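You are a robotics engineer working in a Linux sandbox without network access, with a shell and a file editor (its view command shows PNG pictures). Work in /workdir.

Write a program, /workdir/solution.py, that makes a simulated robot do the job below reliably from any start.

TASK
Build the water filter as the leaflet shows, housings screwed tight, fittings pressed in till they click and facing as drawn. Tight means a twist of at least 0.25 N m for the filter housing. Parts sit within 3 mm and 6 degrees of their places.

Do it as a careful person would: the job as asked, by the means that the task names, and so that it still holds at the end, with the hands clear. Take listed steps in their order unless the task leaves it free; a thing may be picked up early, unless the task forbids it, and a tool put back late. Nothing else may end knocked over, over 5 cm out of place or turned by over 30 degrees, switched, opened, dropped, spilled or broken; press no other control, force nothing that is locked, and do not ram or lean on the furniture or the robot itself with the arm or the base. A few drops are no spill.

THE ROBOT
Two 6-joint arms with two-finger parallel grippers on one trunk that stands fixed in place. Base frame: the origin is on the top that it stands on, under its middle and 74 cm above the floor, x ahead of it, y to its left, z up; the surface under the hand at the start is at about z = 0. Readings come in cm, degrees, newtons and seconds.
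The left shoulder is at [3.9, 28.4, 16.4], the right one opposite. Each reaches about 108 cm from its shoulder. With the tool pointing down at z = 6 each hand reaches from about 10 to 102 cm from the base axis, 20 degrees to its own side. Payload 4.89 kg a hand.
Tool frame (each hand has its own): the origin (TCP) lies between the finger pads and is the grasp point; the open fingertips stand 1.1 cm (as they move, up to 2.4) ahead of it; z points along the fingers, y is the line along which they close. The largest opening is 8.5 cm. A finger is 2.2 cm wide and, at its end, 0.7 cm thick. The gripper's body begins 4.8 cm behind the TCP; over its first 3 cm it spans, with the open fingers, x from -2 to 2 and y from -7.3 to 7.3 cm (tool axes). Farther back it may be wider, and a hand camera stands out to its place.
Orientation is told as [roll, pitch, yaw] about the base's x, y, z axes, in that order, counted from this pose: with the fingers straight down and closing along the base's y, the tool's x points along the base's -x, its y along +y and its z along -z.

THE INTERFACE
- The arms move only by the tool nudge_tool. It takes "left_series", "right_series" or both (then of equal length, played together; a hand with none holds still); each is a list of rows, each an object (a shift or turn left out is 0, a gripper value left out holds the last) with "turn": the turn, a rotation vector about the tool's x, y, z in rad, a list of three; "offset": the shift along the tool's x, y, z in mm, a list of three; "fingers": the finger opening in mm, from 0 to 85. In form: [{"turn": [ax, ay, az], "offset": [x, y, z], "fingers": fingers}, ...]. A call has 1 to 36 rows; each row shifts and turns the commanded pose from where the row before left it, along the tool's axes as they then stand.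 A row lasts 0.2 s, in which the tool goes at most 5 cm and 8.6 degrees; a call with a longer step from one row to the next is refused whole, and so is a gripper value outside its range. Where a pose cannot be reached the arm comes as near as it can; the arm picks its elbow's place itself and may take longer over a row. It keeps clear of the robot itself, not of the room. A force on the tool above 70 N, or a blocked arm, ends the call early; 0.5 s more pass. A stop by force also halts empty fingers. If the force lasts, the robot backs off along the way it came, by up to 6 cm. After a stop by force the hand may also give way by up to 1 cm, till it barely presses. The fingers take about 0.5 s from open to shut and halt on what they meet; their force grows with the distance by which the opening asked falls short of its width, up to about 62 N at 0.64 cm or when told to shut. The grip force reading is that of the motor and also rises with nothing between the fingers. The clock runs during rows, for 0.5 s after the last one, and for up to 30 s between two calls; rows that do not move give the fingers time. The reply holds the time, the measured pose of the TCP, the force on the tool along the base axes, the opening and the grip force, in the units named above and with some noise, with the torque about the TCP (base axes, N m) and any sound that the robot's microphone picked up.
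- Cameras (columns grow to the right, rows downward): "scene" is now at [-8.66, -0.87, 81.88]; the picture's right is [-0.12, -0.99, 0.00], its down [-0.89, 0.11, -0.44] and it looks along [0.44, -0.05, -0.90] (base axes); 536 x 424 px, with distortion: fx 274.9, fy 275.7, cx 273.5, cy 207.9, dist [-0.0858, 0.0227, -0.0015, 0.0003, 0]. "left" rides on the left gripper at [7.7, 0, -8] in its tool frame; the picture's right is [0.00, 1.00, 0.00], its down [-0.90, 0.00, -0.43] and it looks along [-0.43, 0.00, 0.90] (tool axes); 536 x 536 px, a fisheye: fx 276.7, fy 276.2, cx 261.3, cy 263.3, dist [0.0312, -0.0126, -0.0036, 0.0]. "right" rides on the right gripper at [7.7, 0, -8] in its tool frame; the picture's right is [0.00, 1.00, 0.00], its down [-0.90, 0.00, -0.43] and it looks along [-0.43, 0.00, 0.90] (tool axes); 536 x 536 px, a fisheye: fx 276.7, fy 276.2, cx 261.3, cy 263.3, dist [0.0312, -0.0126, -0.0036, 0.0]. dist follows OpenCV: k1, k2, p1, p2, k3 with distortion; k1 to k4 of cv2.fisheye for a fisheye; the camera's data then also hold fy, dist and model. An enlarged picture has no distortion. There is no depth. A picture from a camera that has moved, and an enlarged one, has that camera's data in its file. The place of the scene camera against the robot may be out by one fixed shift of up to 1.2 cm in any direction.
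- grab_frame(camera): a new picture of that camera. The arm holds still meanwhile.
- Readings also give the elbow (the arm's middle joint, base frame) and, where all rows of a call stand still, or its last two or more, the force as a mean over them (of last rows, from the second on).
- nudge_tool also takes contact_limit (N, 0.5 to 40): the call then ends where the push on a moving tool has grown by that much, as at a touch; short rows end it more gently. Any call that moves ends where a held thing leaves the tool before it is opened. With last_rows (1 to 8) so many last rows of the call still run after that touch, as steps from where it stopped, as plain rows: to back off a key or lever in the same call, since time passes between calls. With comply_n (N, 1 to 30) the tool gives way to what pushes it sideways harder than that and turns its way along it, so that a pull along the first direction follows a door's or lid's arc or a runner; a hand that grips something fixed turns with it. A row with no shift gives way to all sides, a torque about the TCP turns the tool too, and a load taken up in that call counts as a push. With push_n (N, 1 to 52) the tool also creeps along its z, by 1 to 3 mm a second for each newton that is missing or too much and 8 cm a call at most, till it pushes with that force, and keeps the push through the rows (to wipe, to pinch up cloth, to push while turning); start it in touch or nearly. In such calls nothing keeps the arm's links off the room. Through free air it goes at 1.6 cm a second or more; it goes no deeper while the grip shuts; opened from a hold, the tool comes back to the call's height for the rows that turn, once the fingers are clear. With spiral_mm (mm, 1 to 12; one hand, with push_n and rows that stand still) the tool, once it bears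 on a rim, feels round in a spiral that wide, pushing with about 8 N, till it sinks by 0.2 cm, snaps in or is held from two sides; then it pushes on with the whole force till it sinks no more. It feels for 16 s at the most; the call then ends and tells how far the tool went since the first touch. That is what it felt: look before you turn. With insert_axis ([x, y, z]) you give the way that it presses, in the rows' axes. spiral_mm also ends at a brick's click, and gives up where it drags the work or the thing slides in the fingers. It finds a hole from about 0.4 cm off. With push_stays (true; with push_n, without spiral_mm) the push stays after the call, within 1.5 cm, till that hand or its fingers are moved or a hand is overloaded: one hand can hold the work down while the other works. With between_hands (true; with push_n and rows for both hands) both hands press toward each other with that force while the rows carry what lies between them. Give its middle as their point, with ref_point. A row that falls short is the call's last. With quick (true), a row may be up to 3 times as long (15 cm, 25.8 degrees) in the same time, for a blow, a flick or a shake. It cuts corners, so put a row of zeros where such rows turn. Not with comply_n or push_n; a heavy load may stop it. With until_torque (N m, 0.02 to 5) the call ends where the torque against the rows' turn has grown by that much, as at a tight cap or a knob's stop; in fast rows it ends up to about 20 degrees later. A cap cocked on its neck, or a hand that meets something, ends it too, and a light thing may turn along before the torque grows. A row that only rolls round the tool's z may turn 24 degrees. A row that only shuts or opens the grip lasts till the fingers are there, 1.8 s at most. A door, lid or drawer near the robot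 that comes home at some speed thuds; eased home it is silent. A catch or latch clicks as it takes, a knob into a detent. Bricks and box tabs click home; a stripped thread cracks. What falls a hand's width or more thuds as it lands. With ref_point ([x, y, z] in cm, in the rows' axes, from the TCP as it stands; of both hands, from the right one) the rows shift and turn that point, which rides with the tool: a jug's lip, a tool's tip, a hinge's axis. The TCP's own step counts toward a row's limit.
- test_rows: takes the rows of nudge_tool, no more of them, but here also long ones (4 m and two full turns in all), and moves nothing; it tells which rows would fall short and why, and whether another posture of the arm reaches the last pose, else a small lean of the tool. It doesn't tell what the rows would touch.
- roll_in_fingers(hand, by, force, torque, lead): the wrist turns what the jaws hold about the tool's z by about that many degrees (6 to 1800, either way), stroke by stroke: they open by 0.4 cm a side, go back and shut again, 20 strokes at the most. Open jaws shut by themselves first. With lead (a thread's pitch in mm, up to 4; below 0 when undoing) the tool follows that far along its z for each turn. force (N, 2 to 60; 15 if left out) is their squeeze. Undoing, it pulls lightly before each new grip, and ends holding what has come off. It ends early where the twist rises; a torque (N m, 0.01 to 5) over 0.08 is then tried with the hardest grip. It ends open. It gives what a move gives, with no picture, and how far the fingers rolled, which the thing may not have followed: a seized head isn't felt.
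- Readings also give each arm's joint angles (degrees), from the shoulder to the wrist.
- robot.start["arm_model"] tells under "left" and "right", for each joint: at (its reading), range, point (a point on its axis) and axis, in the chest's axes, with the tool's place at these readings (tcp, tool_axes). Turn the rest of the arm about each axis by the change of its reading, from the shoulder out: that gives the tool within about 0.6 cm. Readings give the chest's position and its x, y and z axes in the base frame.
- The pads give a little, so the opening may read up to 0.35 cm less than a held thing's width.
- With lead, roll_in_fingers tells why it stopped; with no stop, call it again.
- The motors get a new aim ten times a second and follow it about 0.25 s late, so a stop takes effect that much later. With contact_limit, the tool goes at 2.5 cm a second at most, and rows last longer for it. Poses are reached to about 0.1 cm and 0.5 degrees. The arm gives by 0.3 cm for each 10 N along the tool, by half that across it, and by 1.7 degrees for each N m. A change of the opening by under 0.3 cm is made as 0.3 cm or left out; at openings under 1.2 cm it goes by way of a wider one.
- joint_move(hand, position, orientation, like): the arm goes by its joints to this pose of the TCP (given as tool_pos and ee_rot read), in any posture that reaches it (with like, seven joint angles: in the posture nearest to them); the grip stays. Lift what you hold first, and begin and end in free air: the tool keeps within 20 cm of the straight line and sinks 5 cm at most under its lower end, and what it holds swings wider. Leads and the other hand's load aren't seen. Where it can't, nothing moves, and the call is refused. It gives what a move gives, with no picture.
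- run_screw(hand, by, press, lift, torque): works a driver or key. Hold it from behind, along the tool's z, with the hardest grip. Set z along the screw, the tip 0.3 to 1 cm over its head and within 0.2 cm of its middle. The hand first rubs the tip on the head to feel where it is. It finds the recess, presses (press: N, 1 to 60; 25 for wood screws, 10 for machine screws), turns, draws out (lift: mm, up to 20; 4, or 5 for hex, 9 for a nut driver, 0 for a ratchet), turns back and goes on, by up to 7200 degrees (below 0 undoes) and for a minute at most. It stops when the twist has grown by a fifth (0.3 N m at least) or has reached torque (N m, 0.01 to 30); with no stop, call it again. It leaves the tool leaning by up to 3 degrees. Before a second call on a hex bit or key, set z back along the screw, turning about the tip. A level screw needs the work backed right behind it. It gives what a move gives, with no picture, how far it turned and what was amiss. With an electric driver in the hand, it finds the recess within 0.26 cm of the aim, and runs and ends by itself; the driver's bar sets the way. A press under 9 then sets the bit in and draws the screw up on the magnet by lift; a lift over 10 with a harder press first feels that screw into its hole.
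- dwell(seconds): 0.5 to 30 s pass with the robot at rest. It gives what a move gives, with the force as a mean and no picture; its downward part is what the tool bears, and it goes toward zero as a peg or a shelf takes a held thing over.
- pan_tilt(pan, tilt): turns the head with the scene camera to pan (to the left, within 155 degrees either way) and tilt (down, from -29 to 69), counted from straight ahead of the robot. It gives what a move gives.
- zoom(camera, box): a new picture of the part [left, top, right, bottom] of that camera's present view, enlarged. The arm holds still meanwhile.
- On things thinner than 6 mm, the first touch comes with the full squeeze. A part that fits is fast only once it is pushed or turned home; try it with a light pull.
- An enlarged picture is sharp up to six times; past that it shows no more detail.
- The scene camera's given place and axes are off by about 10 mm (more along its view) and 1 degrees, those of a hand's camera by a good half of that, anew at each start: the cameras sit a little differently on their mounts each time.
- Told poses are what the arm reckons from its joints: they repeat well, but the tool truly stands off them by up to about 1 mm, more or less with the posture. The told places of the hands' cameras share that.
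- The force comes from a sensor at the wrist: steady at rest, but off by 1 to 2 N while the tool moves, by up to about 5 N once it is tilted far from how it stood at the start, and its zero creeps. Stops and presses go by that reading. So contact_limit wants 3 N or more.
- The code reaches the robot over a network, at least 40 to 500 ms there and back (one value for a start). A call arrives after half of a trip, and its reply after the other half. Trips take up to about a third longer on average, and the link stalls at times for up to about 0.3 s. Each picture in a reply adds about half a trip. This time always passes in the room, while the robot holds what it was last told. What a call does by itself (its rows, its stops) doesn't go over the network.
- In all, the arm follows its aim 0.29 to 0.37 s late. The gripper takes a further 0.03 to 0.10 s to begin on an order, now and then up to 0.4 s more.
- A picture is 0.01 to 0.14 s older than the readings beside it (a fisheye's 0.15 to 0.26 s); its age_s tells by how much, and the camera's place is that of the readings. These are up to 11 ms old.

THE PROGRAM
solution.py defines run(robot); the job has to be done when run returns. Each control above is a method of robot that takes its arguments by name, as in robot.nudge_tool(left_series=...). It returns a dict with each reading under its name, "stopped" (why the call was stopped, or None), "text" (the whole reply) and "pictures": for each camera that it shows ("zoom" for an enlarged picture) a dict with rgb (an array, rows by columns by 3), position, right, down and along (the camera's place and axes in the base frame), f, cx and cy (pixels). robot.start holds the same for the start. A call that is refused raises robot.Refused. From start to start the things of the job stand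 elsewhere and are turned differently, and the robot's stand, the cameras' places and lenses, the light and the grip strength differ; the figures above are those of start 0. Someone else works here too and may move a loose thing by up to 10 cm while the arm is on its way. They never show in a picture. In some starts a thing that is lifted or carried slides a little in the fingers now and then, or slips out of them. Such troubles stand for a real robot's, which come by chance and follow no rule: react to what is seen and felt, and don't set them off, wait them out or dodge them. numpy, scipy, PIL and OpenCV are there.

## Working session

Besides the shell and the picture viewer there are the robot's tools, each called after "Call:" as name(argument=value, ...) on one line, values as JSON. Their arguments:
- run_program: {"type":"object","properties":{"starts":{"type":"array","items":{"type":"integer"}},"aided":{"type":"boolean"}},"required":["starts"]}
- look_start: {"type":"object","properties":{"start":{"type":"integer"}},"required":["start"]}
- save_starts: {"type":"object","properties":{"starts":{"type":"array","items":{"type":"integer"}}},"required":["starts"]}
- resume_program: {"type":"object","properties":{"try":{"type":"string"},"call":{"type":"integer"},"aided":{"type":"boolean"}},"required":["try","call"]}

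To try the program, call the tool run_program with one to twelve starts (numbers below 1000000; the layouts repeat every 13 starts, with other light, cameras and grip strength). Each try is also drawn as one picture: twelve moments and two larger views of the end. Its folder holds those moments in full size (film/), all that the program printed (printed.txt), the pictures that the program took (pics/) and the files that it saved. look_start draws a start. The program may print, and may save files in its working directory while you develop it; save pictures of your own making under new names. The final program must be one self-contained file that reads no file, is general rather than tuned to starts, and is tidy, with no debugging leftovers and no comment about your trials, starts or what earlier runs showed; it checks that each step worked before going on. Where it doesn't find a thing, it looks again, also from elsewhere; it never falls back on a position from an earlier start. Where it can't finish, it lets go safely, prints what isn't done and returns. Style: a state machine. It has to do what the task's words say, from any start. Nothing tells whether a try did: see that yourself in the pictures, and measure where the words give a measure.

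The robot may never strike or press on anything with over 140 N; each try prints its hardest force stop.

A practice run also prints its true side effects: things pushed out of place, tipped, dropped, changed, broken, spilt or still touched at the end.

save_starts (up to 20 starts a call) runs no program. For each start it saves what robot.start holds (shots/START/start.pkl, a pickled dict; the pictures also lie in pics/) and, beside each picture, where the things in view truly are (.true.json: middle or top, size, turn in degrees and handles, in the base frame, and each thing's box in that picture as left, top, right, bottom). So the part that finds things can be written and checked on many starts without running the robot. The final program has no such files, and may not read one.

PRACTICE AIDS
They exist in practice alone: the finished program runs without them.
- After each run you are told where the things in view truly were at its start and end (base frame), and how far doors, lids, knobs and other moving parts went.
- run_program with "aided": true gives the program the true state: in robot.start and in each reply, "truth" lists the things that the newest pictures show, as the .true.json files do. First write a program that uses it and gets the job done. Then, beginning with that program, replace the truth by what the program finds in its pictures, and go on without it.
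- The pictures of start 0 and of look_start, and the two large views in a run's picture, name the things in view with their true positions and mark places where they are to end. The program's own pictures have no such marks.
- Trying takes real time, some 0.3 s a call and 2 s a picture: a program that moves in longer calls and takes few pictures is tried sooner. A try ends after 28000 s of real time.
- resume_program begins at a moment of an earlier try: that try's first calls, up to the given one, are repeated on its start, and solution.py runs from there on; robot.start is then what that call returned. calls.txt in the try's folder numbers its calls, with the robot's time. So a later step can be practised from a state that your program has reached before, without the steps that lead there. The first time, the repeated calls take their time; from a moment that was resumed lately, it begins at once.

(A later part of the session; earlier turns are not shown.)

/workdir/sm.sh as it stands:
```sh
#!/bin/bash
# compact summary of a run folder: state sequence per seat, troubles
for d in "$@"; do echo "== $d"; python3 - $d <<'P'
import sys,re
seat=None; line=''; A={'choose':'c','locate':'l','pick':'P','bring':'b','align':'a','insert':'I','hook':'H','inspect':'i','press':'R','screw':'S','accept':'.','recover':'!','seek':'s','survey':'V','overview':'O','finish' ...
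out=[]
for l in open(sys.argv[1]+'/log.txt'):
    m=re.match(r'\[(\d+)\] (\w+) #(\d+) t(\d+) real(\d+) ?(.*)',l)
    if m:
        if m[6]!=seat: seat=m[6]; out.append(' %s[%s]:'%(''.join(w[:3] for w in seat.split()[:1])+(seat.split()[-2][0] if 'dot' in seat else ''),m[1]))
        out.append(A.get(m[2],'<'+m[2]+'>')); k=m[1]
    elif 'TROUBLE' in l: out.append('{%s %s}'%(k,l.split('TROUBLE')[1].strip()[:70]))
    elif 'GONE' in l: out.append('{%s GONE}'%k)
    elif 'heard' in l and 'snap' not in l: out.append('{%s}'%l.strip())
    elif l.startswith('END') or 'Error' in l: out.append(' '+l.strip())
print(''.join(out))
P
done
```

Call:
run_program(starts=[63,64,65,66,67,68,69,71,72], aided=true)

```text
start 63: the program ran to its end; ended at 1538 s after 933 calls; force stops 0; side effects: none; picture: runs/031_start63/film.png
truly, at the start (base frame, cm): water filter base middle [23.9, -3.1, 2.5], turned 22.0 degrees; red gasket middle [24.2, 41.3, 2.1], turned -90.0 degrees; white filter cartridge middle [41.0, 35.8, 5.3], turned -121.0 degrees; blue cartridge plug middle [35.8, 37.2, 2.2], turned 176.0 degrees; red gasket middle [24.2, 33.5, 2.1], turned -90.0 degrees; black filter cartridge middle [40.8, 26.8, 5.3], turned 1.0 degrees; blue cartridge plug middle [40.3, 19.8, 1.2], turned 43.0 degrees; red gasket middle [24.2, 25.7, 2.1], turned -90.0 degrees; green filter cartridge middle [34.1, 24.2, 5.3], turned -97.0 degrees; blue cartridge plug middle [38.3, 46.5, 1.2], turned -67.0 degrees; spout collar middle [24.2, -38.0, 2.3], turned -90.0 degrees; filter housing middle [39.8, -22.1, 6.0], turned -90.0 degrees; filter housing middle [39.8, -30.5, 6.0], turned -90.0 degrees; filter housing middle [36.1, -39.8, 3.7], turned 91.0 degrees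; inlet elbow middle [24.2, -23.4, 3.5], turned -90.0 degrees; pressure gauge middle [24.2, -30.5, 4.4], turned -90.0 degrees
truly, at the end (base frame, cm): water filter base middle [23.7, -3.6, 2.5], turned 21.0 degrees; red gasket middle [31.7, -0.5, 3.5], turned -85.0 degrees; white filter cartridge middle [15.9, -6.7, 7.5], turned -113.0 degrees; blue cartridge plug middle [23.8, -3.6, 12.1], turned -176.0 degrees; red gasket middle [23.8, -3.6, 3.5], turned -83.0 degrees; black filter cartridge middle [23.8, -3.6, 7.5], turned 7.0 degrees; blue cartridge plug middle [31.7, -0.5, 12.1], turned 47.0 degrees; red gasket middle [15.9, -6.8, 3.4], turned -86.0 degrees; green filter cartridge middle [31.7, -0.5, 7.5], turned -91.0 degrees; blue cartridge plug middle [15.9, -6.7, 12.1], turned -62.0 degrees; spout collar middle [36.4, 3.4, 3.7], turned -98.0 degrees; filter housing middle [23.7, -3.6, 8.7], turned -88.0 degrees; filter housing middle [15.8, -6.7, 8.7], turned -88.0 degrees; filter housing middle [31.7, -0.5, 8.7], turned 92.0 degrees; inlet elbow middle [10.3, -11.4, 5.5], turned 22.0 degrees; pressure gauge middle [9.5, -6.6, 6.4], turned 22.0 degrees
The filter is built.
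END todo 0 troubles 0 real 2759

start 64: the program ran to its end; ended at 1492 s after 983 calls; force stops 0; side effects: none; picture: runs/031_start64/film.png
truly, at the start (base frame, cm): water filter base middle [29.3, 5.9, 2.5], turned -32.0 degrees; red gasket middle [29.2, 46.3, 2.1], turned -90.0 degrees; white filter cartridge middle [47.4, 40.9, 5.3], turned -21.0 degrees; blue cartridge plug middle [35.5, 40.7, 2.2], turned -157.0 degrees; red gasket middle [29.2, 38.5, 2.1], turned -90.0 degrees; black filter cartridge middle [39.6, 26.9, 5.3], turned -133.0 degrees; blue cartridge plug middle [41.7, 47.7, 2.2], turned 43.0 degrees; red gasket middle [29.2, 30.7, 2.1], turned -90.0 degrees; green filter cartridge middle [46.6, 27.5, 5.3], turned 12.0 degrees; blue cartridge plug middle [42.3, 41.8, 2.2], turned -92.0 degrees; spout collar middle [29.5, -34.7, 2.3], turned -90.0 degrees; filter housing middle [45.2, -18.9, 6.0], turned -90.0 degrees; filter housing middle [49.3, -28.7, 3.7], turned 10.0 degrees; filter housing middle [41.9, -37.1, 3.7], turned -114.0 degrees; inlet elbow middle [33.9, -12.4, 0.9], turned -58.0 degrees; pressure gauge middle [32.9, -20.0, 1.9], turned -20.0 degrees
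truly, at the end (base frame, cm): water filter base middle [29.1, 5.8, 2.5], turned -32.0 degrees; red gasket middle [29.2, 5.8, 3.4], turned -87.0 degrees; white filter cartridge middle [21.8, 10.3, 7.5], turned -36.0 degrees; blue cartridge plug middle [36.4, 1.4, 12.1], turned -162.0 degrees; red gasket middle [36.4, 1.4, 3.4], turned -105.0 degrees; black filter cartridge middle [29.1, 5.9, 7.5], turned -134.0 degrees; blue cartridge plug middle [21.8, 10.2, 12.1], turned 32.0 degrees; red gasket middle [21.9, 10.2, 3.4], turned -91.0 degrees; green filter cartridge middle [36.3, 1.4, 7.5], turned 9.0 degrees; blue cartridge plug middle [29.1, 5.8, 12.1], turned -109.0 degrees; spout collar middle [42.3, 0.0, 3.7], turned 13.0 degrees; filter housing middle [21.9, 10.3, 8.7], turned -95.0 degrees; filter housing middle [36.4, 1.4, 8.7], turned 69.0 degrees; filter housing middle [29.1, 5.8, 8.7], turned 144.0 degrees; inlet elbow middle [14.8, 11.8, 5.5], turned -32.0 degrees; pressure gauge middle [18.2, 15.4, 6.4], turned -31.0 degrees
The filter is built.
END todo 0 troubles 0 real 2665

start 65: the program ran to its end; ended at 1552 s after 958 calls; force stops 0; side effects: none; picture: runs/031_start65/film.png
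truly, at the start (base frame, cm): water filter base middle [28.4, -3.1, 2.5], turned 160.0 degrees; red gasket middle [29.2, 36.3, 2.1], turned -90.0 degrees; white filter cartridge middle [44.5, 31.3, 5.3], turned 170.0 degrees; blue cartridge plug middle [50.1, 38.8, 1.4], turned 22.0 degrees; red gasket middle [29.2, 28.5, 2.1], turned -90.0 degrees; black filter cartridge middle [35.3, 30.7, 5.3], turned -177.0 degrees; blue cartridge plug middle [36.7, 24.6, 2.2], turned -139.0 degrees; red gasket middle [29.2, 20.7, 2.1], turned -90.0 degrees; green filter cartridge middle [39.7, 36.6, 5.3], turned 101.0 degrees; blue cartridge plug middle [39.3, 18.1, 2.2], turned -30.0 degrees; spout collar middle [29.2, -43.0, 2.3], turned -90.0 degrees; filter housing middle [44.8, -27.1, 6.0], turned -90.0 degrees; filter housing middle [44.8, -35.5, 6.0], turned -90.0 degrees; filter housing middle [46.2, -45.3, 3.7], turned 91.0 degrees; inlet elbow middle [35.5, -22.5, 1.4], turned 94.0 degrees; pressure gauge middle [31.1, -27.9, 1.9], turned 57.0 degrees
truly, at the end (base frame, cm): water filter base middle [28.4, -3.2, 2.5], turned 160.0 degrees; red gasket middle [20.3, -0.4, 3.4], turned -96.0 degrees; white filter cartridge middle [36.3, -6.1, 7.5], turned 166.0 degrees; blue cartridge plug middle [20.3, -0.3, 12.1], turned 8.0 degrees; red gasket middle [28.4, -3.2, 3.4], turned -97.0 degrees; black filter cartridge middle [28.3, -3.2, 7.5], turned 177.0 degrees; blue cartridge plug middle [28.3, -3.2, 12.1], turned -144.0 degrees; red gasket middle [36.4, -6.1, 3.4], turned -95.0 degrees; green filter cartridge middle [20.3, -0.3, 7.5], turned 98.0 degrees; blue cartridge plug middle [36.3, -6.1, 12.1], turned -33.0 degrees; spout collar middle [14.2, -0.3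, 3.7], turned -155.0 degrees; filter housing middle [28.4, -3.2, 8.7], turned -100.0 degrees; filter housing middle [36.4, -6.1, 8.7], turned -100.0 degrees; filter housing middle [20.4, -0.3, 8.7], turned 66.0 degrees; inlet elbow middle [43.6, -6.2, 5.5], turned 160.0 degrees; pressure gauge middle [41.0, -10.3, 6.4], turned 156.0 degrees
The filter is built.
END todo 0 troubles 0 real 2704

start 66: the program ran to its end; ended at 2184 s after 1134 calls; force stops 0; side effects: none; picture: runs/031_start66/film.png
truly, at the start (base frame, cm): water filter base middle [31.8, -1.1, 2.5], turned -142.0 degrees; red gasket middle [29.2, 36.3, 2.1], turned -90.0 degrees; white filter cartridge middle [44.5, 28.5, 5.3], turned -90.0 degrees; blue cartridge plug middle [36.8, 36.3, 2.4], turned -90.0 degrees; red gasket middle [29.2, 28.5, 2.1], turned -90.0 degrees; black filter cartridge middle [44.8, 23.1, 5.3], turned -48.0 degrees; blue cartridge plug middle [50.9, 32.5, 1.2], turned -146.0 degrees; red gasket middle [29.2, 20.7, 2.1], turned -90.0 degrees; green filter cartridge middle [42.3, 37.7, 5.3], turned 35.0 degrees; blue cartridge plug middle [36.8, 20.7, 2.4], turned -90.0 degrees; spout collar middle [29.0, -42.6, 2.3], turned -83.0 degrees; filter housing middle [43.5, -27.3, 3.7], turned -108.0 degrees; filter housing middle [41.4, -35.7, 3.7], turned -172.0 degrees; filter housing middle [48.6, -45.2, 3.6], turned -83.0 degrees; inlet elbow middle [48.2, -33.9, 1.9], turned 75.0 degrees; pressure gauge middle [31.1, -37.6, 1.9], turned -127.0 degrees
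truly, at the end (base frame, cm): water filter base middle [31.7, -1.4, 2.5], turned -142.0 degrees; red gasket middle [25.0, -6.7, 3.4], turned -93.0 degrees; white filter cartridge middle [38.3, 3.9, 7.5], turned -125.0 degrees; blue cartridge plug middle [38.3, 3.8, 12.1], turned -97.0 degrees; red gasket middle [31.6, -1.5, 3.4], turned -94.0 degrees; black filter cartridge middle [31.6, -1.3, 7.5], turned -54.0 degrees; blue cartridge plug middle [25.0, -6.6, 12.1], turned -143.0 degrees; red gasket middle [38.4, 3.8, 3.4], turned -96.0 degrees; green filter cartridge middle [24.9, -6.6, 7.5], turned 34.0 degrees; blue cartridge plug middle [31.7, -1.3, 12.1], turned -84.0 degrees; spout collar middle [21.7, -11.7, 3.7], turned -75.0 degrees; filter housing middle [31.7, -1.4, 8.7], turned -132.0 degrees; filter housing middle [25.0, -6.6, 8.7], turned -180.0 degrees; filter housing middle [38.4, 3.9, 8.7], turned 27.0 degrees; inlet elbow middle [42.3, 10.0, 5.5], turned -142.0 degrees; pressure gauge middle [44.4, 5.6, 6.4], turned -142.0 degrees
The filter is built.
END todo 0 troubles 2 real 3514

start 67: the program ran to its end; ended at 1638 s after 904 calls; force stops 0; side effects: none; picture: runs/031_start67/film.png
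truly, at the start (base frame, cm): water filter base middle [28.1, -1.3, 2.5], turned -36.0 degrees; red gasket middle [30.5, 35.8, 2.1], turned -91.0 degrees; white filter cartridge middle [49.0, 25.1, 5.3], turned -40.0 degrees; blue cartridge plug middle [43.2, 36.5, 2.2], turned -176.0 degrees; red gasket middle [30.4, 28.0, 2.1], turned -91.0 degrees; black filter cartridge middle [41.7, 17.8, 5.3], turned -171.0 degrees; blue cartridge plug middle [42.7, 25.2, 2.2], turned 14.0 degrees; red gasket middle [30.3, 20.2, 2.1], turned -91.0 degrees; green filter cartridge middle [36.7, 45.3, 1.6], turned -3.0 degrees; blue cartridge plug middle [48.5, 36.3, 2.2], turned -61.0 degrees; spout collar middle [29.2, -43.0, 2.3], turned -90.0 degrees; filter housing middle [47.1, -24.6, 3.7], turned -111.0 degrees; filter housing middle [46.7, -36.3, 3.7], turned 126.0 degrees; filter housing middle [49.2, -44.7, 3.7], turned 6.0 degrees; inlet elbow middle [29.2, -28.4, 3.5], turned -90.0 degrees; pressure gauge middle [30.3, -37.1, 1.9], turned 82.0 degrees
truly, at the end (base frame, cm): water filter base middle [27.9, -1.4, 2.5], turned -37.0 degrees; red gasket middle [21.1, 3.6, 3.5], turned -96.0 degrees; white filter cartridge middle [21.1, 3.7, 7.5], turned -46.0 degrees; blue cartridge plug middle [21.1, 3.6, 12.1], turned -179.0 degrees; red gasket middle [28.0, -1.5, 3.4], turned -99.0 degrees; black filter cartridge middle [27.9, -1.4, 7.5], turned -178.0 degrees; blue cartridge plug middle [34.7, -6.5, 12.1], turned 7.0 degrees; red gasket middle [34.8, -6.5, 3.4], turned -97.0 degrees; green filter cartridge middle [34.7, -6.5, 7.5], turned -22.0 degrees; blue cartridge plug middle [27.9, -1.4, 12.1], turned -59.0 degrees; spout collar middle [40.6, -8.4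, 3.7], turned 9.0 degrees; filter housing middle [34.7, -6.5, 8.7], turned 3.0 degrees; filter housing middle [27.9, -1.4, 8.7], turned -41.0 degrees; filter housing middle [21.1, 3.6, 8.7], turned 4.0 degrees; inlet elbow middle [14.1, 5.8, 5.5], turned -35.0 degrees; pressure gauge middle [17.9, 9.0, 6.4], turned -36.0 degrees
The filter is built.
END todo 0 troubles 0 real 2821

start 68: the program ran to its end; ended at 2064 s after 1146 calls; force stops 1, the hardest at 70 N; side effects: none; picture: runs/031_start68/film.png
truly, at the start (base frame, cm): water filter base middle [25.4, -2.2, 2.5], turned -146.0 degrees; red gasket middle [29.2, 34.5, 2.1], turned -88.0 degrees; white filter cartridge middle [47.2, 27.8, 5.3], turned 47.0 degrees; blue cartridge plug middle [40.4, 32.8, 2.2], turned 16.0 degrees; red gasket middle [29.5, 26.7, 2.1], turned -88.0 degrees; black filter cartridge middle [43.9, 21.2, 5.3], turned 6.0 degrees; blue cartridge plug middle [37.1, 26.9, 2.4], turned -88.0 degrees; red gasket middle [29.8, 18.9, 2.1], turned -88.0 degrees; green filter cartridge middle [46.3, 44.9, 1.7], turned 0.0 degrees; blue cartridge plug middle [37.3, 20.9, 2.2], turned 179.0 degrees; spout collar middle [29.5, -40.9, 2.3], turned -93.0 degrees; filter housing middle [45.4, -24.2, 3.7], turned 169.0 degrees; filter housing middle [45.5, -34.4, 6.0], turned -93.0 degrees; filter housing middle [46.6, -46.2, 3.7], turned -71.0 degrees; inlet elbow middle [32.1, -26.6, 1.9], turned 89.0 degrees; pressure gauge middle [29.9, -33.4, 4.4], turned -93.0 degrees
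truly, at the end (base frame, cm): water filter base middle [25.4, -2.2, 2.5], turned -147.0 degrees; red gasket middle [18.3, -6.8, 3.4], turned -103.0 degrees; white filter cartridge middle [32.5, 2.5, 7.5], turned 50.0 degrees; blue cartridge plug middle [32.5, 2.4, 12.1], turned 10.0 degrees; red gasket middle [25.4, -2.3, 3.4], turned -82.0 degrees; black filter cartridge middle [25.3, -2.2, 7.5], turned 10.0 degrees; blue cartridge plug middle [25.4, -2.3, 12.1], turned -93.0 degrees; red gasket middle [32.5, 2.4, 3.5], turned -83.0 degrees; green filter cartridge middle [18.3, -6.9, 7.5], turned 51.0 degrees; blue cartridge plug middle [18.2, -6.9, 12.1], turned -176.0 degrees; spout collar middle [14.6, -11.8, 3.7], turned 78.0 degrees; filter housing middle [25.4, -2.2, 8.7], turned -91.0 degrees; filter housing middle [32.5, 2.4, 8.7], turned -94.0 degrees; filter housing middle [18.3, -6.9, 8.7], turned 71.0 degrees; inlet elbow middle [36.9, 8.2, 5.5], turned -148.0 degrees; pressure gauge middle [38.6, 3.6, 6.4], turned -147.0 degrees
The filter is built.
END todo 0 troubles 2 real 3455

start 69: the program ran to its end; ended at 1451 s after 935 calls; force stops 0; side effects: none; picture: runs/031_start69/film.png
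truly, at the start (base frame, cm): water filter base middle [25.6, -7.5, 2.5], turned -11.0 degrees; red gasket middle [29.2, 36.3, 2.1], turned -90.0 degrees; white filter cartridge middle [47.2, 26.3, 5.3], turned 104.0 degrees; blue cartridge plug middle [36.5, 26.6, 2.2], turned -73.0 degrees; red gasket middle [29.2, 28.5, 2.1], turned -90.0 degrees; black filter cartridge middle [41.8, 46.7, 1.6], turned -90.0 degrees; blue cartridge plug middle [45.1, 20.7, 2.2], turned -7.0 degrees; red gasket middle [29.2, 20.7, 2.1], turned -90.0 degrees; green filter cartridge middle [40.7, 34.0, 5.3], turned -43.0 degrees; blue cartridge plug middle [41.5, 28.2, 2.2], turned 1.0 degrees; spout collar middle [29.2, -43.0, 2.3], turned -90.0 degrees; filter housing middle [43.4, -19.0, 2.7], turned 124.0 degrees; filter housing middle [50.1, -35.0, 3.5], turned 0.0 degrees; filter housing middle [48.0, -42.9, 3.7], turned 53.0 degrees; inlet elbow middle [31.1, -26.5, 1.9], turned -143.0 degrees; pressure gauge middle [35.8, -46.7, 1.9], turned -47.0 degrees
truly, at the end (base frame, cm): water filter base middle [25.5, -7.4, 2.5], turned -11.0 degrees; red gasket middle [33.9, -9.0, 3.4], turned -85.0 degrees; white filter cartridge middle [17.1, -5.7, 7.5], turned 106.0 degrees; blue cartridge plug middle [25.5, -7.4, 12.1], turned -80.0 degrees; red gasket middle [25.5, -7.5, 3.5], turned -86.0 degrees; black filter cartridge middle [25.5, -7.4, 7.5], turned -97.0 degrees; blue cartridge plug middle [17.2, -5.8, 12.1], turned -3.0 degrees; red gasket middle [17.2, -5.8, 3.4], turned -86.0 degrees; green filter cartridge middle [33.8, -8.9, 7.5], turned -39.0 degrees; blue cartridge plug middle [33.9, -8.9, 12.1], turned 0.0 degrees; spout collar middle [39.9, -8.1, 3.7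], turned -147.0 degrees; filter housing middle [17.1, -5.8, 8.7], turned 120.0 degrees; filter housing middle [33.8, -9.0, 8.7], turned -2.0 degrees; filter housing middle [25.5, -7.4, 8.7], turned -20.0 degrees; inlet elbow middle [10.0, -6.8, 5.5], turned -12.0 degrees; pressure gauge middle [11.9, -2.3, 6.4], turned -15.0 degrees
The filter is built.
END todo 0 troubles 1 real 2696

start 71: the program ran to its end; ended at 2212 s after 1195 calls; force stops 0; side effects: none; picture: runs/031_start71/film.png
truly, at the start (base frame, cm): water filter base middle [25.2, -6.2, 2.5], turned 161.0 degrees; red gasket middle [25.2, 36.7, 2.1], turned -89.0 degrees; white filter cartridge middle [39.3, 28.0, 5.3], turned 20.0 degrees; blue cartridge plug middle [34.4, 40.5, 2.2], turned 94.0 degrees; red gasket middle [25.4, 28.9, 2.1], turned -89.0 degrees; black filter cartridge middle [38.3, 21.4, 5.3], turned -119.0 degrees; blue cartridge plug middle [33.0, 29.1, 2.4], turned -89.0 degrees; red gasket middle [25.5, 21.1, 2.1], turned -89.0 degrees; green filter cartridge middle [33.7, 34.3, 5.3], turned 78.0 degrees; blue cartridge plug middle [32.2, 24.2, 2.2], turned -77.0 degrees; spout collar middle [24.2, -43.0, 2.3], turned -90.0 degrees; filter housing middle [32.7, -45.4, 3.7], turned -32.0 degrees; filter housing middle [38.0, -27.0, 3.7], turned 129.0 degrees; filter housing middle [43.2, -43.3, 3.7], turned 172.0 degrees; inlet elbow middle [39.5, -34.3, 1.9], turned -47.0 degrees; pressure gauge middle [27.0, -26.9, 1.9], turned 174.0 degrees
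truly, at the end (base frame, cm): water filter base middle [25.1, -6.1, 2.5], turned 161.0 degrees; red gasket middle [17.1, -3.3, 3.4], turned -90.0 degrees; white filter cartridge middle [33.1, -8.8, 7.5], turned 14.0 degrees; blue cartridge plug middle [17.2, -3.2, 12.1], turned 95.0 degrees; red gasket middle [25.1, -6.1, 3.5], turned -94.0 degrees; black filter cartridge middle [25.1, -6.0, 7.5], turned 117.0 degrees; blue cartridge plug middle [33.1, -8.9, 12.1], turned -81.0 degrees; red gasket middle [33.2, -8.9, 3.4], turned -94.0 degrees; green filter cartridge middle [17.1, -3.2, 7.5], turned 73.0 degrees; blue cartridge plug middle [25.0, -6.0, 12.1], turned -76.0 degrees; spout collar middle [11.0, -3.2, 3.7], turned 25.0 degrees; filter housing middle [25.1, -6.1, 8.7], turned 81.0 degrees; filter housing middle [17.1, -3.3, 8.7], turned 38.0 degrees; filter housing middle [33.1, -8.9, 8.7], turned 72.0 degrees; inlet elbow middle [40.4, -8.9, 5.5], turned 161.0 degrees; pressure gauge middle [37.8, -13.1, 6.4], turned 160.0 degrees
The filter is built.
END todo 0 troubles 5 real 3552

start 72: the program ran to its end; ended at 1786 s after 1077 calls; force stops 1, the hardest at 70 N; side effects: none; picture: runs/031_start72/film.png
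truly, at the start (base frame, cm): water filter base middle [25.7, -0.1, 2.5], turned -179.0 degrees; red gasket middle [29.2, 36.3, 2.1], turned -90.0 degrees; white filter cartridge middle [43.9, 16.6, 5.3], turned -32.0 degrees; blue cartridge plug middle [38.7, 30.3, 2.2], turned -80.0 degrees; red gasket middle [29.2, 28.5, 2.1], turned -90.0 degrees; black filter cartridge middle [45.5, 23.0, 5.3], turned 46.0 degrees; blue cartridge plug middle [50.2, 39.9, 1.2], turned -160.0 degrees; red gasket middle [29.2, 20.7, 2.1], turned -90.0 degrees; green filter cartridge middle [46.9, 29.5, 5.3], turned -104.0 degrees; blue cartridge plug middle [35.6, 14.1, 1.2], turned 159.0 degrees; spout collar middle [29.5, -43.3, 2.3], turned -89.0 degrees; filter housing middle [46.4, -25.8, 3.7], turned -82.0 degrees; filter housing middle [45.0, -35.5, 6.0], turned -89.0 degrees; filter housing middle [48.4, -43.6, 3.7], turned 59.0 degrees; inlet elbow middle [29.4, -27.5, 1.9], turned 110.0 degrees; pressure gauge middle [40.0, -37.9, 1.9], turned -88.0 degrees
truly, at the end (base frame, cm): water filter base middle [25.8, -0.2, 2.5], turned -178.0 degrees; red gasket middle [17.3, -0.6, 3.5], turned -89.0 degrees; white filter cartridge middle [34.2, 0.0, 7.5], turned -30.0 degrees; blue cartridge plug middle [34.2, -0.1, 12.1], turned -78.0 degrees; red gasket middle [25.8, -0.3, 3.5], turned -91.0 degrees; black filter cartridge middle [25.8, -0.2, 7.5], turned 47.0 degrees; blue cartridge plug middle [25.8, -0.2, 12.1], turned -160.0 degrees; red gasket middle [34.3, -0.1, 3.4], turned -91.0 degrees; green filter cartridge middle [17.3, -0.4, 7.5], turned -102.0 degrees; blue cartridge plug middle [17.4, -0.5, 12.1], turned 117.0 degrees; spout collar middle [11.6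, -2.6, 3.7], turned -133.0 degrees; filter housing middle [25.8, -0.2, 8.7], turned 102.0 degrees; filter housing middle [34.3, 0.0, 8.7], turned -108.0 degrees; filter housing middle [17.3, -0.5, 8.7], turned 4.0 degrees; inlet elbow middle [41.1, 2.6, 5.5], turned -178.0 degrees; pressure gauge middle [40.2, -2.2, 6.4], turned -169.0 degrees
The filter is built.
END todo 0 troubles 2 real 3143
```

```bash
cd /workdir; cp solution.py cache/sol_031.py; ./sm.sh runs/031_start*; grep -h -B1 -A1 "70 N\|above 70\|blocked" runs/031_start{68,72}/detail.txt | cut -c1-260
```

```text
== runs/031_start63
 gasw[0]:OVsclPbaHriRi. gasb[14]:clPbaHriRi. gasg[26]:clPbaHriRi. whiw[38]:clPbaIri. blab[48]:clPbaIri. greg[58]:clPbaIri. pluw[68]:clPbaIuri. plub[79]:clPbaIuri. plug[90]:clPbaIuri. houw[101]:clPbaIriS. houb[112]:clPbaIriS. houg[123]:clPbaIriS. gau[134]:clPbaIrclPbaIuri. elb[152]:clPbaIuriRi. kno[165]:clPbaIuri. col[176]:clPbaIri. spo[186]:clPbaIuri. [197]:F END todo 0 troubles 0 t1538 real2759
== runs/031_start64
 gasw[0]:OVsclPbaHriRi. gasb[14]:clPbaHriRi. gasg[26]:cl{28 GONE}ssclPbaHriRi. whiw[42]:clPbaIri. blab[52]:clPbaIri. greg[62]:clPbaIri. pluw[72]:clPbaIuri. plub[83]:clPbaIuri. plug[94]:clPbaIuri. houw[105]:clPbaIriS. houb[116]:clPbaIriS. houg[127]:clPbaIriS. gau[138]:clPbaIrclPbaIuri. elb[156]:clPbaIrclPbaIrclPbaIuri. kno[181]:clPbaIuri. col[192]:clPbaIri. spo[202]:clPbaIuri. [213]:F END todo 0 troubles 0 t1492 real2665
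== runs/031_start65
 gasw[0]:OVsclPbaHriRi. gasb[14]:clPbaHriRi. gasg[26]:clPbaHriRi. whiw[38]:clPbaIri. blab[48]:clPbaIri. greg[58]:clPbaIri. pluw[68]:clPbaIuri. plub[79]:clPbaIuri. plug[90]:clPbaIuri. houw[101]:clPbaIriS. houb[112]:clPbaIriS. houg[123]:clPbaIriS. gau[134]:clPbaIrclPbaIuri. elb[152]:clPbaIrclPbaIrclPbaIuri. kno[177]:clPbaIuri. col[188]:clPbaIri. spo[198]:clPbaIuri. [209]:F END todo 0 troubles 0 t1552 real2704
== runs/031_start66
 gasw[0]:OVsclPbaHriRi. gasb[14]:clPbaHriRi. gasg[26]:clPbaHriRi. whiw[38]:clPb{42 the move ended early: stopped in row 6 (left hand): the held thing lef}!ssclPbaIri. blab[55]:clPbaIri. greg[65]:clPbaIri. pluw[75]:clPbaIuri. plub[86]:clPbaIuri. plug[97]:clPbaIuri. houw[108]:clPbaIriS. houb[119]:clPbaIrclPbaIriS. houg[137]:clPbaIrclPbaIriS. gau[155]:clPbaIrclP{165 the part is no longer where it was}!clssclPbaIrclPbaIuri. elb[188]:clPbaIrclPbaIrclPbaIuriRi. kno[215]:clPbaIuri. col[226]:clPbaIri. spo[236]:clPbaIuri. [247]:F END todo 0 troubles 2 t2184 real3514
== runs/031_start67
 gasw[0]:OVsclPbaHriRi. gasb[14]:clPbaHriRi. gasg[26]:clPbaHriRi. whiw[38]:clPbaIri. blab[48]:clPbaIri. greg[58]:clPbaIri. pluw[68]:clPbaIuri. plub[79]:clPbaIuri. plug[90]:clPbaIuri. houw[101]:clPbaIriS. houb[112]:clPbaIriS. houg[123]:clPbaIriS. gau[134]:clPbaIrclPbaIuri. elb[152]:clPbaIuri. kno[163]:clPbaIuri. col[174]:clPbaIri. spo[184]:clPbaIuri. [195]:F END todo 0 troubles 0 t1638 real2821
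== runs/031_start68
 gasw[0]:OVsclPbaHriRi. gasb[14]:clPb{18 the move ended early: stopped in row 5 (left hand): the held thing lef}!ssclPbaHriRi. gasg[33]:clPbaH{39 the hand met something while taking aim}!iRilPbaHriRi. whiw[54]:clPbaIri. blab[64]:clPbaIri. greg[74]:clPbaIrilPbaIri. pluw[91]:clPbaIuri. plub[102]:clPbaIuri. plug[113]:clPbaIuri. houw[124]:clPbaIriS. houb[135]:clssssssclPbaIriS. houg[154]:clPbaIrclPbaIriS. gau[172]:clPbaIuri. elb[183]:clPbaIrclPbaIrclPbaIuri. kno[208]:clPbaIuriRi. col[221]:clPbaIri. spo[231]:clPbaIuri. [242]:F END todo 0 troubles 2 t2064 real3455
== runs/031_start69
 gasw[0]:OVsclPbaHriRi. gasb[14]:clPbaHriRi. gasg[26]:clPbaHriRi. whiw[38]:clPbaIri. blab[48]:clPbaIri. greg[58]:clPbaIri. pluw[68]:clPbaIuri. plub[79]:clPbaIuri. plug[90]:clPbaIuri. houw[101]:clPbaIriS. houb[112]:clPbaIriS. houg[123]:clPbaIriS. gau[134]:clPbaIuri. elb[145]:clPbaIrclPbaIuri. kno[163]:clPbaIuri. col[174]:clP{177 the part is no longer where it was}!clPbaIri. spo[188]:clPbaIuri. [199]:F END todo 0 troubles 1 t1451 real2696
== runs/031_start71
 gasw[0]:OVsclPbaHriRi. gasb[14]:clPbaHriRi. gasg[26]:clPbaHriRi. whiw[38]:clPbaIri. blab[48]:clPb{52 the move ended early: stopped in row 8 (left hand): the held thing lef}!ilssclPbaIri. greg[67]:clPbaIri. pluw[77]:clPbaIuri. plub[88]:clP{91 the part is no longer where it was}!clssclPbaIuri. plug[107]:clPbaIuri. houw[118]:clPbaIriS. houb[129]:clPbaIriS. houg[140]:clPb{heard thud #711}{144 the move ended early: stopped in row 8 (right hand): the held thing le}!ssclP{150 the part has slipped out}!ssclPbaIriS. gau[164]:clPbaIrclPbaIuri. elb[182]:clPbaIrclPb{heard thud #961}{193 the move ended early: stopped in row 26 (right hand): the held thing l}!ssclPbaIrclPbaIrclPbaIuri. kno[221]:clPbaIuri. col[232]:clPbaIri. spo[242]:clPbaIuri.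 [253]:F END todo 0 troubles 5 t2211 real3552
== runs/031_start72
 gasw[0]:OVsclPbaHriRi. gasb[14]:clPbaHriRi. gasg[26]:clPbaHriRi. whiw[38]:clPbaIri. blab[48]:clPbaIri. greg[58]:clPba{63 the part met something on its way down}!ba{66 the part met something on its way down}!clPbaIri. pluw[77]:clPbaIuri. plub[88]:clPbaIuri. plug[99]:clPbaIrclPbaIuri. houw[117]:clPbaIriS. houb[128]:clPbaIriS. houg[139]:clPbaIriS. gau[150]:clPbaIrclPbaIuriRi. elb[170]:clPbaIrclPbaIrclPbaIuri. kno[195]:clPbaIuri. col[206]:clPbaIrii. spo[217]:clPbaIuri. [228]:F END todo 0 troubles 2 t1786 real3143
   #163 nudge l n2  f -> [23.7, -3.36, 8.28] [-5.4, 1.5, -56.7] w0.68 g45 F[0.2, 0.3, -0.7] M[-0.05, 0.06, -0.01]  
   #164 nudge l n12 {'contact_limit': 4} f -> [23.67, -3.35, 7.47] [-5.4, 1.5, -56.7] w0.68 g45 F[0.2, 0.0, 0.3] M[-0.04, 0.01, 0.0] stopped in row 11 (left hand): the force on the tool passed its limit at 70 N (the readings are from after the stop); the comma
   #165 nudge l n3  f -> [23.59, -3.49, 7.5] [-5.2, 1.5, -56.7] w0.68 g45 F[1.8, 3.0, 0.1] M[-0.02, 0.0, 0.04]  
--
   #833 nudge r n7 {'contact_limit': 35} f -> [40.39, -2.17, 11.88] [0.4, -0.2, -28.4] w0.00 g40 F[-2.5, -1.3, 27.6] M[-0.01, 0.13, -0.02]  
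   #834 nudge r n8 {'push_n': 52} f -> [40.39, -2.18, 11.83] [0.2, -0.1, -28.4] w0.00 g40 F[0.0, 0.2, -0.9] M[0.0, -0.01, -0.03] stopped in row 2 (right hand): the force on the tool passed its limit at 70 N (the readings are from after the stop); the commanded
      heard snap #834
```

```bash
cd /workdir && for s in 72 65 69; do echo "== $s"; awk '/^\[/{p=($0~/gauge/)} p' runs/031_start$s/log.txt | grep -v "way_out\|fit_base\|test_rows" | cut -c1-190 | tail -22; done
```

```text
== 72
      measure_grip 0.81 d[-0.11 -0.02 -0.08] r[-0.3 -1.3  0.3] w3.76 at [ 38.27 -16.55   4.19] t91.6 y-117 | true [39.8, -13.8, 4.1] t90 y145.0 err [-0.   -0.12  0.01] 
[161] bring #806 t1306 real2345 gauge
      first_move gauge n2 1.80 right w3.78 gcost0.00 lean45 open3.8 -> gauge lean46 
      measure_grip 0.82 d[-0.13 -0.01 -0.07] r[-0.2 -1.2  0.3] w3.76 at [40.33 -2.01 15.1 ] t0.2 y92 | true [40.2, -2.0, 18.3] t5 y-178.0 err [ 0.13  0.   -0.15] 
[162] align #810 t1310 real2354 gauge
      measure_grip 0.80 d[-0.16 -0.01 -0.05] r[-0.2 -1.1  0.3] w3.76 at [40.38 -2.05  4.99] t0.1 y92 | true [40.2, -2.0, 8.2] t8 y-178.0 err [ 0.18 -0.04 -0.17] 
      refit moved [-0.14 -0.15 -0.01] score 0.78 vis 0.29 
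      measure_grip 0.81 d[-0.18 -0.01 -0.08] r[-0.2 -1.2  0.3] w3.76 at [40.17 -2.21  5.08] t0.2 y92 | true [40.0, -2.1, 8.3] t8 y-178.0 err [ 0.17 -0.1  -0.18] 
      refit moved [ 0.01 -0.02 -0.01] score 0.78 vis 0.30 
[163] insert #815 t1319 real2366 gauge
[164] push #817 t1333 real2434 gauge
[165] release #820 t1339 real2461 gauge
      release at [40.81 -2.15  3.54] t3.4 y92 height 0.15 
[166] inspect #822 t1342 real2469 gauge
      follow_base True 0.84 [25.85 -0.2  -0.01] t0.0 y-178 | true [25.8, -0.2] y-178.0 
      seen 0.80 [40.21 -2.16  3.39] t0.0 y99 off [-0.   -0.01  0.  ] | true [40.2, -2.2, 6.6] t0 y-169.0 err [ 0.01  0.04 -0.16]
[167] press #826 t1346 real2474 gauge
      refit moved [ 0.07 -0.11 -0.01] score 0.73 vis 0.37 
      heard snap #834
      press pressed True 
[168] inspect #835 t1359 real2494 gauge
[169] accept #835 t1359 real2494 gauge
== 65
      release at [40.39  8.62  0.89] t89.9 y-143 height 0.04 
[142] choose #698 t1103 real2084 gauge
[143] locate #698 t1103 real2084 gauge
      detect ['gauge'] any=(False,)
          gauge 0.84 [40.18  8.67  0.82] t89.6 y24 | true [41.7, 6.0, 0.9] t90 y30.0 err [ 0.02  0.04 -0.06] (3.4s)
[144] pick #709 t1119 real2102 gauge
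      first_move gauge n37 3.45 left w3.78 gcost0.52 lean45 open5.4 -> gauge lean45 
      fit in pick moved [-0.12  0.2   0.  ] [-0.1 -0.  -0. ] agree 0.71 vis 1.00 0.64 | true [41.7, 6.0, 0.9] t90 y30.0 err [-0.1   0.24 -0.05]
      measure_grip 0.74 d[-0.   -0.02 -0.01] r[0.1 0.3 0.1] w3.84 at [40.02  8.91  4.01] t89.3 y19 | true [41.7, 6.1, 4.1] t90 y30.0 err [-0.13  0.19 -0.05] 
[145] bring #722 t1145 real2125 gauge
      first_move gauge n2 1.81 left w3.78 gcost0.00 lean45 open3.8 -> gauge lean45 
      measure_grip 0.61 d[ 0.02 -0.01  0.02] r[ 0.1 -0.1  0.1] w3.84 at [ 41.04 -10.3   15.2 ] t0.2 y70 | true [41.0, -10.3, 18.5] t1 y156.0 err [ 0.04  0.01 -0.26] 
[146] align #727 t1159 real2147 gauge
      measure_grip 0.63 d[ 0.03 -0.01  0.03] r[ 0.1 -0.2  0.1] w3.84 at [ 41.06 -10.27   5.08] t0.3 y70 | true [41.0, -10.3, 8.3] t1 y156.0 err [ 0.07  0.04 -0.17] 
      refit moved [-0.1   0.05 -0.01] score 0.77 vis 0.24 
[147] insert #730 t1167 real2158 gauge
[148] push #731 t1170 real2167 gauge
      heard snap #732
[149] release #733 t1173 real2182 gauge
      release at [ 41.03 -10.22   3.39] t0.1 y70 height -0.01 
[150] inspect #735 t1176 real2186 gauge
[151] accept #735 t1176 real2186 gauge
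== 69
      follow_base True 0.84 [25.42 -7.46  0.  ] t0.0 y-11 | true [25.5, -7.4] y-11.0 
[135] choose #690 t1055 real2079 gauge
[136] locate #690 t1055 real2079 gauge
      detect ['gauge'] any=(False,)
          gauge 0.89 [ 37.9  -44.44   1.88] t88.8 y-64 | true [35.8, -46.7, 1.9] t90 y-47.0 err [-0.13  0.18  0.04] (3.5s)
[137] pick #699 t1068 real2099 gauge
      first_move gauge n197 3.31 right w3.78 gcost0.72 lean42 open5.4 -> gauge lean50 
      fit in pick moved [-0.02  0.03 -0.  ] [ 0.  0. -0.] agree 0.71 vis 0.98 0.59 | true [35.8, -46.7, 1.9] t90 y-47.0 err [-0.15  0.21  0.04]
      measure_grip 0.55 d[-0.16  0.01 -0.16] r[ 0.1 -2.7  0. ] w3.83 at [ 37.91 -44.43   5.3 ] t91.3 y-23 | true [35.7, -46.6, 5.1] t90 y-47.0 err [-0.02  0.09  0.13] 
[138] bring #708 t1084 real2116 gauge
      first_move gauge n2 1.99 right w3.78 gcost0.00 lean42 open3.8 -> gauge lean52 
      measure_grip 0.61 d[0.11 0.   0.17] r[0.1 3.6 0. ] w3.83 at [11.7  -2.78 15.07] t5.6 y-98 | true [11.8, -2.5, 18.2] t1 y-14.0 err [-0.05  0.01 -0.1 ] 
[139] align #712 t1092 real2129 gauge
      measure_grip 0.52 d[ 0.04 -0.01  0.11] r[-0.   2.5  0.1] w3.83 at [11.9  -2.14  5.08] t0.7 y-102 | true [11.9, -2.2, 8.2] t4 y-17.0 err [ 0.    0.02 -0.07] 
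      refit moved [ 0.02  0.18 -0.01] score 0.68 vis 0.27 
[140] insert #718 t1102 real2141 gauge
      heard snap #720
[141] push #720 t1109 real2166 gauge
[142] release #721 t1110 real2172 gauge
      release at [11.8  -2.45  3.4 ] t2.7 y-101 height -0.01 
[143] inspect #723 t1114 real2177 gauge
[144] accept #723 t1114 real2177 gauge
```

```bash
cd /workdir && show(){ echo "=== $1 $2..$3"; awk -v a="$2" -v b="$3" '/^\[/{k=substr($1,2,length($1)-2)+0} k>=a&&k<=b' runs/031_start$1/${4:-log}.txt | grep -v "way_out\|fit_base\|test_rows" | sed -E 's/\(the readings.*//; s/stopped in row/STOP/; s/the force on the tool changed by.*/contact/' | cut -c1-${5:-200}; }; declare -f show > show.sh; show 68 37 44 detail | grep -v zoom; show 72 62 68 detail | grep -v zoom
```

```text
=== 68 37..44
[37] bring #212 t358 real751 gasket at the green dot
      first_move gasket n2 1.37 right w0.82 gcost0.00 lean23 open0.8 -> gasket at the green dot lean13 
   #214 nudge r n8  f -> [22.6, 2.59, 11.48] [-9.1, -0.9, -68.9] w0.61 g44 F[0.2, 0.1, -0.5] M[0.0, 0.04, -0.01]  
   #215 nudge r n4 {'contact_limit': 12} f -> [20.87, -6.02, 8.89] [-13.1, -0.6, -71.3] w0.61 g44 F[-0.6, -0.1, -0.1] M[0.01, -0.11, 0.0]  
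      measure_grip 0.83 d[0.05 0.02 0.08] r[-2.3  0.  -0. ] w0.61 at [18.2  -6.9   6.35] t1.4 y-71 | true [18.1, -7.0, 6.5] t3 y-100.0 err [0.09 0.1  0.1 ] 
[38] align #217 t367 real768 gasket at the green dot
   #218 nudge r n2  f -> [20.88, -6.03, 8.81] [-14.1, 0.2, -71.8] w0.61 g44 F[-0.1, 0.1, 0.0] M[0.01, -0.04, 0.0]  
   #219 nudge r n2 {'contact_limit': 6} f -> [20.9, -6.04, 7.92] [-14.2, 0.1, -71.8] w0.61 g44 F[-0.2, -0.4, 0.2] M[0.07, -0.04, -0.01]  
      measure_grip 0.80 d[0.08 0.02 0.14] r[-2.5  0.4 -0. ] w0.61 at [18.14 -6.85  5.38] t0.6 y-72 | true [18.1, -7.0, 5.5] t2 y-100.0 err [0.04 0.14 0.13] 
      refit moved [ 0.14  0.04 -0.04] score 0.81 vis 0.66 
   #221 nudge r n2  f -> [21.06, -6.0, 7.91] [-14.3, -0.3, -71.3] w0.61 g44 F[0.1, -0.2, -0.2] M[0.02, 0.0, -0.01]  
[39] hook #221 t372 real776 gasket at the green dot
   #222 nudge r n2  f -> [20.73, -6.02, 8.22] [-9.8, -0.3, -71.3] w0.00 g34 F[0.0, -0.3, -0.2] M[0.06, 0.0, -0.01] STOP 2 (right hand): the held thing left the tool; the commanded pose is now the meas
  !!! TROUBLE the hand met something while taking aim
[40] recover #222 t373 real777 gasket at the green dot
   #223 nudge r n3  f -> [20.72, -6.03, 8.23] [-9.8, -0.3, -71.3] w0.00 g34 F[0.2, -0.2, -0.1] M[0.05, 0.02, -0.02]  
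   #224 nudge r n1  f13.100000000000001 -> [20.72, -6.03, 8.22] [-9.8, -0.3, -71.3] w1.29 g0 F[0.0, -0.3, -0.2] M[0.07, -0.01, -0.02]  
   #225 nudge r n6  f -> [21.36, -5.83, 12.18] [-9.8, -0.3, -71.3] w1.29 g0 F[0.1, -0.1, -0.4] M[0.02, 0.01, -0.03]  
[41] inspect #225 t378 real782 gasket at the green dot
   #228 nudge r n6  f -> [18.1, -12.7, 18.94] [0.1, 12.1, -90.1] w1.29 g0 F[0.3, 0.1, 0.0] M[0.0, 0.04, 0.01]  
      follow_base True 0.83 [25.39 -2.12 -0.01] t0.0 y-146 | true [25.3, -2.2] y-146.0 
      seen 0.79 [18.3  -6.75  4.42] t14.0 y-147 off [-0.    0.07  1.23] | true [18.2, -6.7, 4.7] t22 y-112.0 err [ 0.11  0.01 -0.04]
[42] press #229 t381 real788 gasket at the green dot
   #230 nudge r n1  f48.0 -> [18.11, -12.7, 18.93] [0.0, 12.1, -90.0] w4.79 g0 F[0.4, 0.1, 0.0] M[0.01, 0.06, 0.02]  
   #232 nudge r n5  f -> [18.17, -9.79, 13.68] [3.3, 4.9, -56.9] w4.79 g0 F[0.2, -0.2, 0.5] M[0.03, 0.02, 0.02]  
   #233 nudge r n6 {'contact_limit': 12} f -> [18.3, -6.85, 8.41] [0.2, -0.1, -26.5] w4.79 g0 F[0.4, -0.5, 0.1] M[0.07, 0.04, 0.01]  
      refit moved [ 0.01 -0.04 -0.01] score 0.80 vis 0.66 
   #235 nudge r n2  f -> [18.28, -6.86, 8.0] [0.2, -0.1, -26.5] w4.79 g0 F[0.3, -0.1, 0.1] M[0.02, 0.05, 0.0]  
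   #236 nudge r n7 {'contact_limit': 35} f -> [18.46, -6.63, 5.76] [1.3, -0.7, -26.3] w5.28 g19 F[-3.4, -0.5, 30.8] M[0.25, -0.35, 0.09]  
   #237 nudge r n4  f -> [18.3, -6.89, 10.81] [0.0, -0.2, -26.3] w4.75 g0 F[0.2, -0.2, -0.3] M[0.03, 0.04, -0.01]  
      press pressed True 
[43] inspect #237 t394 real804 gasket at the green dot
   #240 nudge r n6  f -> [22.45, -10.94, 18.96] [-0.3, 12.2, -45.3] w4.75 g0 F[-0.5, 0.2, -0.6] M[0.0, -0.07, -0.02]  
      follow_base True 0.83 [25.41 -2.15 -0.01] t0.0 y-146 | true [25.3, -2.2] y-146.0 (2.1s)
      seen 0.59 [18.35 -6.77  4.19] t18.5 y-147 off [0.03 0.07 1.  ] | true [18.3, -6.6, 4.7] t29 y-99.0 err [ 0.06 -0.09 -0.27]
[44] locate #241 t397 real810 gasket at the green dot
   #243 nudge r n3  f -> [22.54, -10.87, 20.0] [0.1, 11.9, -44.8] w4.75 g0 F[0.0, -0.3, -0.3] M[0.05, -0.01, -0.02]  
   #246 nudge r n8  f -> [17.6, -2.52, 20.55] [-8.3, -21.1, -45.4] w4.75 g0 F[1.0, 0.0, -1.1] M[-0.06, 0.12, -0.06]  
   #249 nudge r n13  f -> [22.99, -4.31, 20.16] [-16.4, -18.1, -90.9] w4.75 g0 F[0.0, -0.4, -0.4] M[0.03, 0.01, -0.03]  
      detect ['gasket'] any=(False,)
          gasket 0.80 [18.37 -6.68  4.46] t28.6 y-150 | true [18.3, -6.6, 4.7] t29 y-99.0 err [ 0.08  0.04 -0.02] 
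=== 72 62..68
[62] bring #304 t435 real891 green cartridge at the green dot
      first_move green cartridge n2 1.00 left w3.30 gcost0.00 lean0 open3.3 -> green cartridge at the green dot lean1 
   #306 nudge l n14  f -> [16.95, -0.07, 21.6] [0.0, -1.0, 0.9] w3.40 g30 F[0.4, 0.0, -0.9] M[-0.01, 0.03, 0.03]  
      measure_grip 0.57 d[ 0.31 -0.04  0.13] r[0.1 2.2 0. ] w3.40 at [16.79 -0.11 13.12] t1.3 y1 | true [17.2, 0.0, 16.0] t1 y-104.0 err [-0.31 -0.1   1.37] 
[63] align #308 t440 real900 green cartridge at the green dot
   #309 nudge l n2  f -> [17.13, -0.21, 21.62] [0.3, -2.1, 1.4] w3.40 g30 F[0.0, 0.3, -0.7] M[-0.05, 0.0, 0.04]  
   #310 nudge l n16 {'contact_limit': 6} f -> [17.09, -0.19, 14.81] [0.3, -2.1, 1.4] w3.40 g30 F[0.1, -0.3, 1.1] M[-0.01, 0.01, 0.04] STOP 16 (left hand): contact
  !!! TROUBLE the part met something on its way down
[64] recover #310 t446 real908 green cartridge at the green dot
   #311 nudge l n3  f -> [17.09, -0.19, 14.81] [0.3, -2.1, 1.4] w3.40 g30 F[0.1, -0.3, 0.7] M[0.02, 0.01, 0.04]  
   #312 nudge l n7 {'contact_limit': 15} f -> [17.09, -0.18, 18.0] [0.3, -2.1, 1.4] w3.40 g30 F[0.3, -0.1, -1.3] M[0.03, 0.04, 0.02]  
      measure_grip 0.63 d[ 0.29 -0.03  0.14] r[0.1 2.3 0. ] w3.40 at [17.11 -0.17  9.52] t0.3 y1 | true [17.4, -0.1, 12.4] t2 y-104.0 err [-0.27 -0.09  1.36] 
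[65] bring #313 t449 real918 green cartridge at the green dot
      first_move green cartridge n2 1.30 left w3.30 gcost0.00 lean2 open3.3 -> green cartridge at the green dot lean2 
   #315 nudge l n3  f -> [17.09, -0.22, 21.67] [-0.2, -2.5, 1.4] w3.40 g30 F[0.3, -0.1, -1.5] M[0.0, 0.04, 0.05]  
      measure_grip 0.56 d[ 0.34 -0.03  0.12] r[0.1 2.7 0. ] w3.40 at [17.12 -0.28 13.21] t0.3 y1 | true [17.5, -0.2, 16.1] t2 y-104.0 err [-0.37 -0.05  1.36] 
[66] align #317 t451 real923 green cartridge at the green dot
   #318 nudge l n16 {'contact_limit': 6} f -> [17.1, -0.23, 14.8] [-0.2, -2.5, 1.4] w3.40 g30 F[-0.3, 0.2, 0.7] M[-0.05, -0.05, 0.04] STOP 16 (left hand): contact
  !!! TROUBLE the part met something on its way down
[67] recover #318 t456 real930 green cartridge at the green dot
   #319 nudge l n3  f -> [17.1, -0.23, 14.8] [-0.3, -2.5, 1.4] w3.40 g30 F[0.2, 0.3, 0.0] M[-0.04, 0.01, 0.03]  
   #320 nudge l n7 {'contact_limit': 15} f -> [17.11, -0.24, 17.99] [-0.3, -2.5, 1.4] w3.40 g30 F[0.0, -0.2, -1.0] M[0.03, -0.01, 0.01]  
   #322 nudge l n7  f -> [34.32, -11.61, 22.9] [0.0, -2.2, 1.9] w3.40 g30 F[0.0, -0.4, -1.1] M[0.02, -0.04, 0.05]  
   #323 nudge l n4 {'contact_limit': 12} f -> [37.93, -13.97, 17.91] [-0.1, -2.3, 1.4] w3.40 g30 F[0.3, 0.2, -1.0] M[-0.01, 0.01, 0.05]  
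   #324 nudge l n36 {'contact_limit': 5} f -> [37.97, -13.97, 9.86] [-0.1, -2.3, 1.4] w3.40 g30 F[0.4, 0.0, 0.6] M[-0.05, -0.01, 0.04] STOP 18 (left hand): contact
   #325 nudge l n1  f41.0 -> [37.96, -13.97, 9.85] [-0.1, -2.3, 1.4] w4.12 g0 F[0.2, 0.2, -0.2] M[-0.04, 0.03, 0.02]  
   #326 nudge l n7  f -> [37.73, -13.95, 14.83] [-0.1, -2.3, 1.4] w4.12 g0 F[-0.1, -0.2, -0.4] M[0.03, -0.03, 0.02]  
[68] choose #326 t475 real958 green cartridge at the green dot
```

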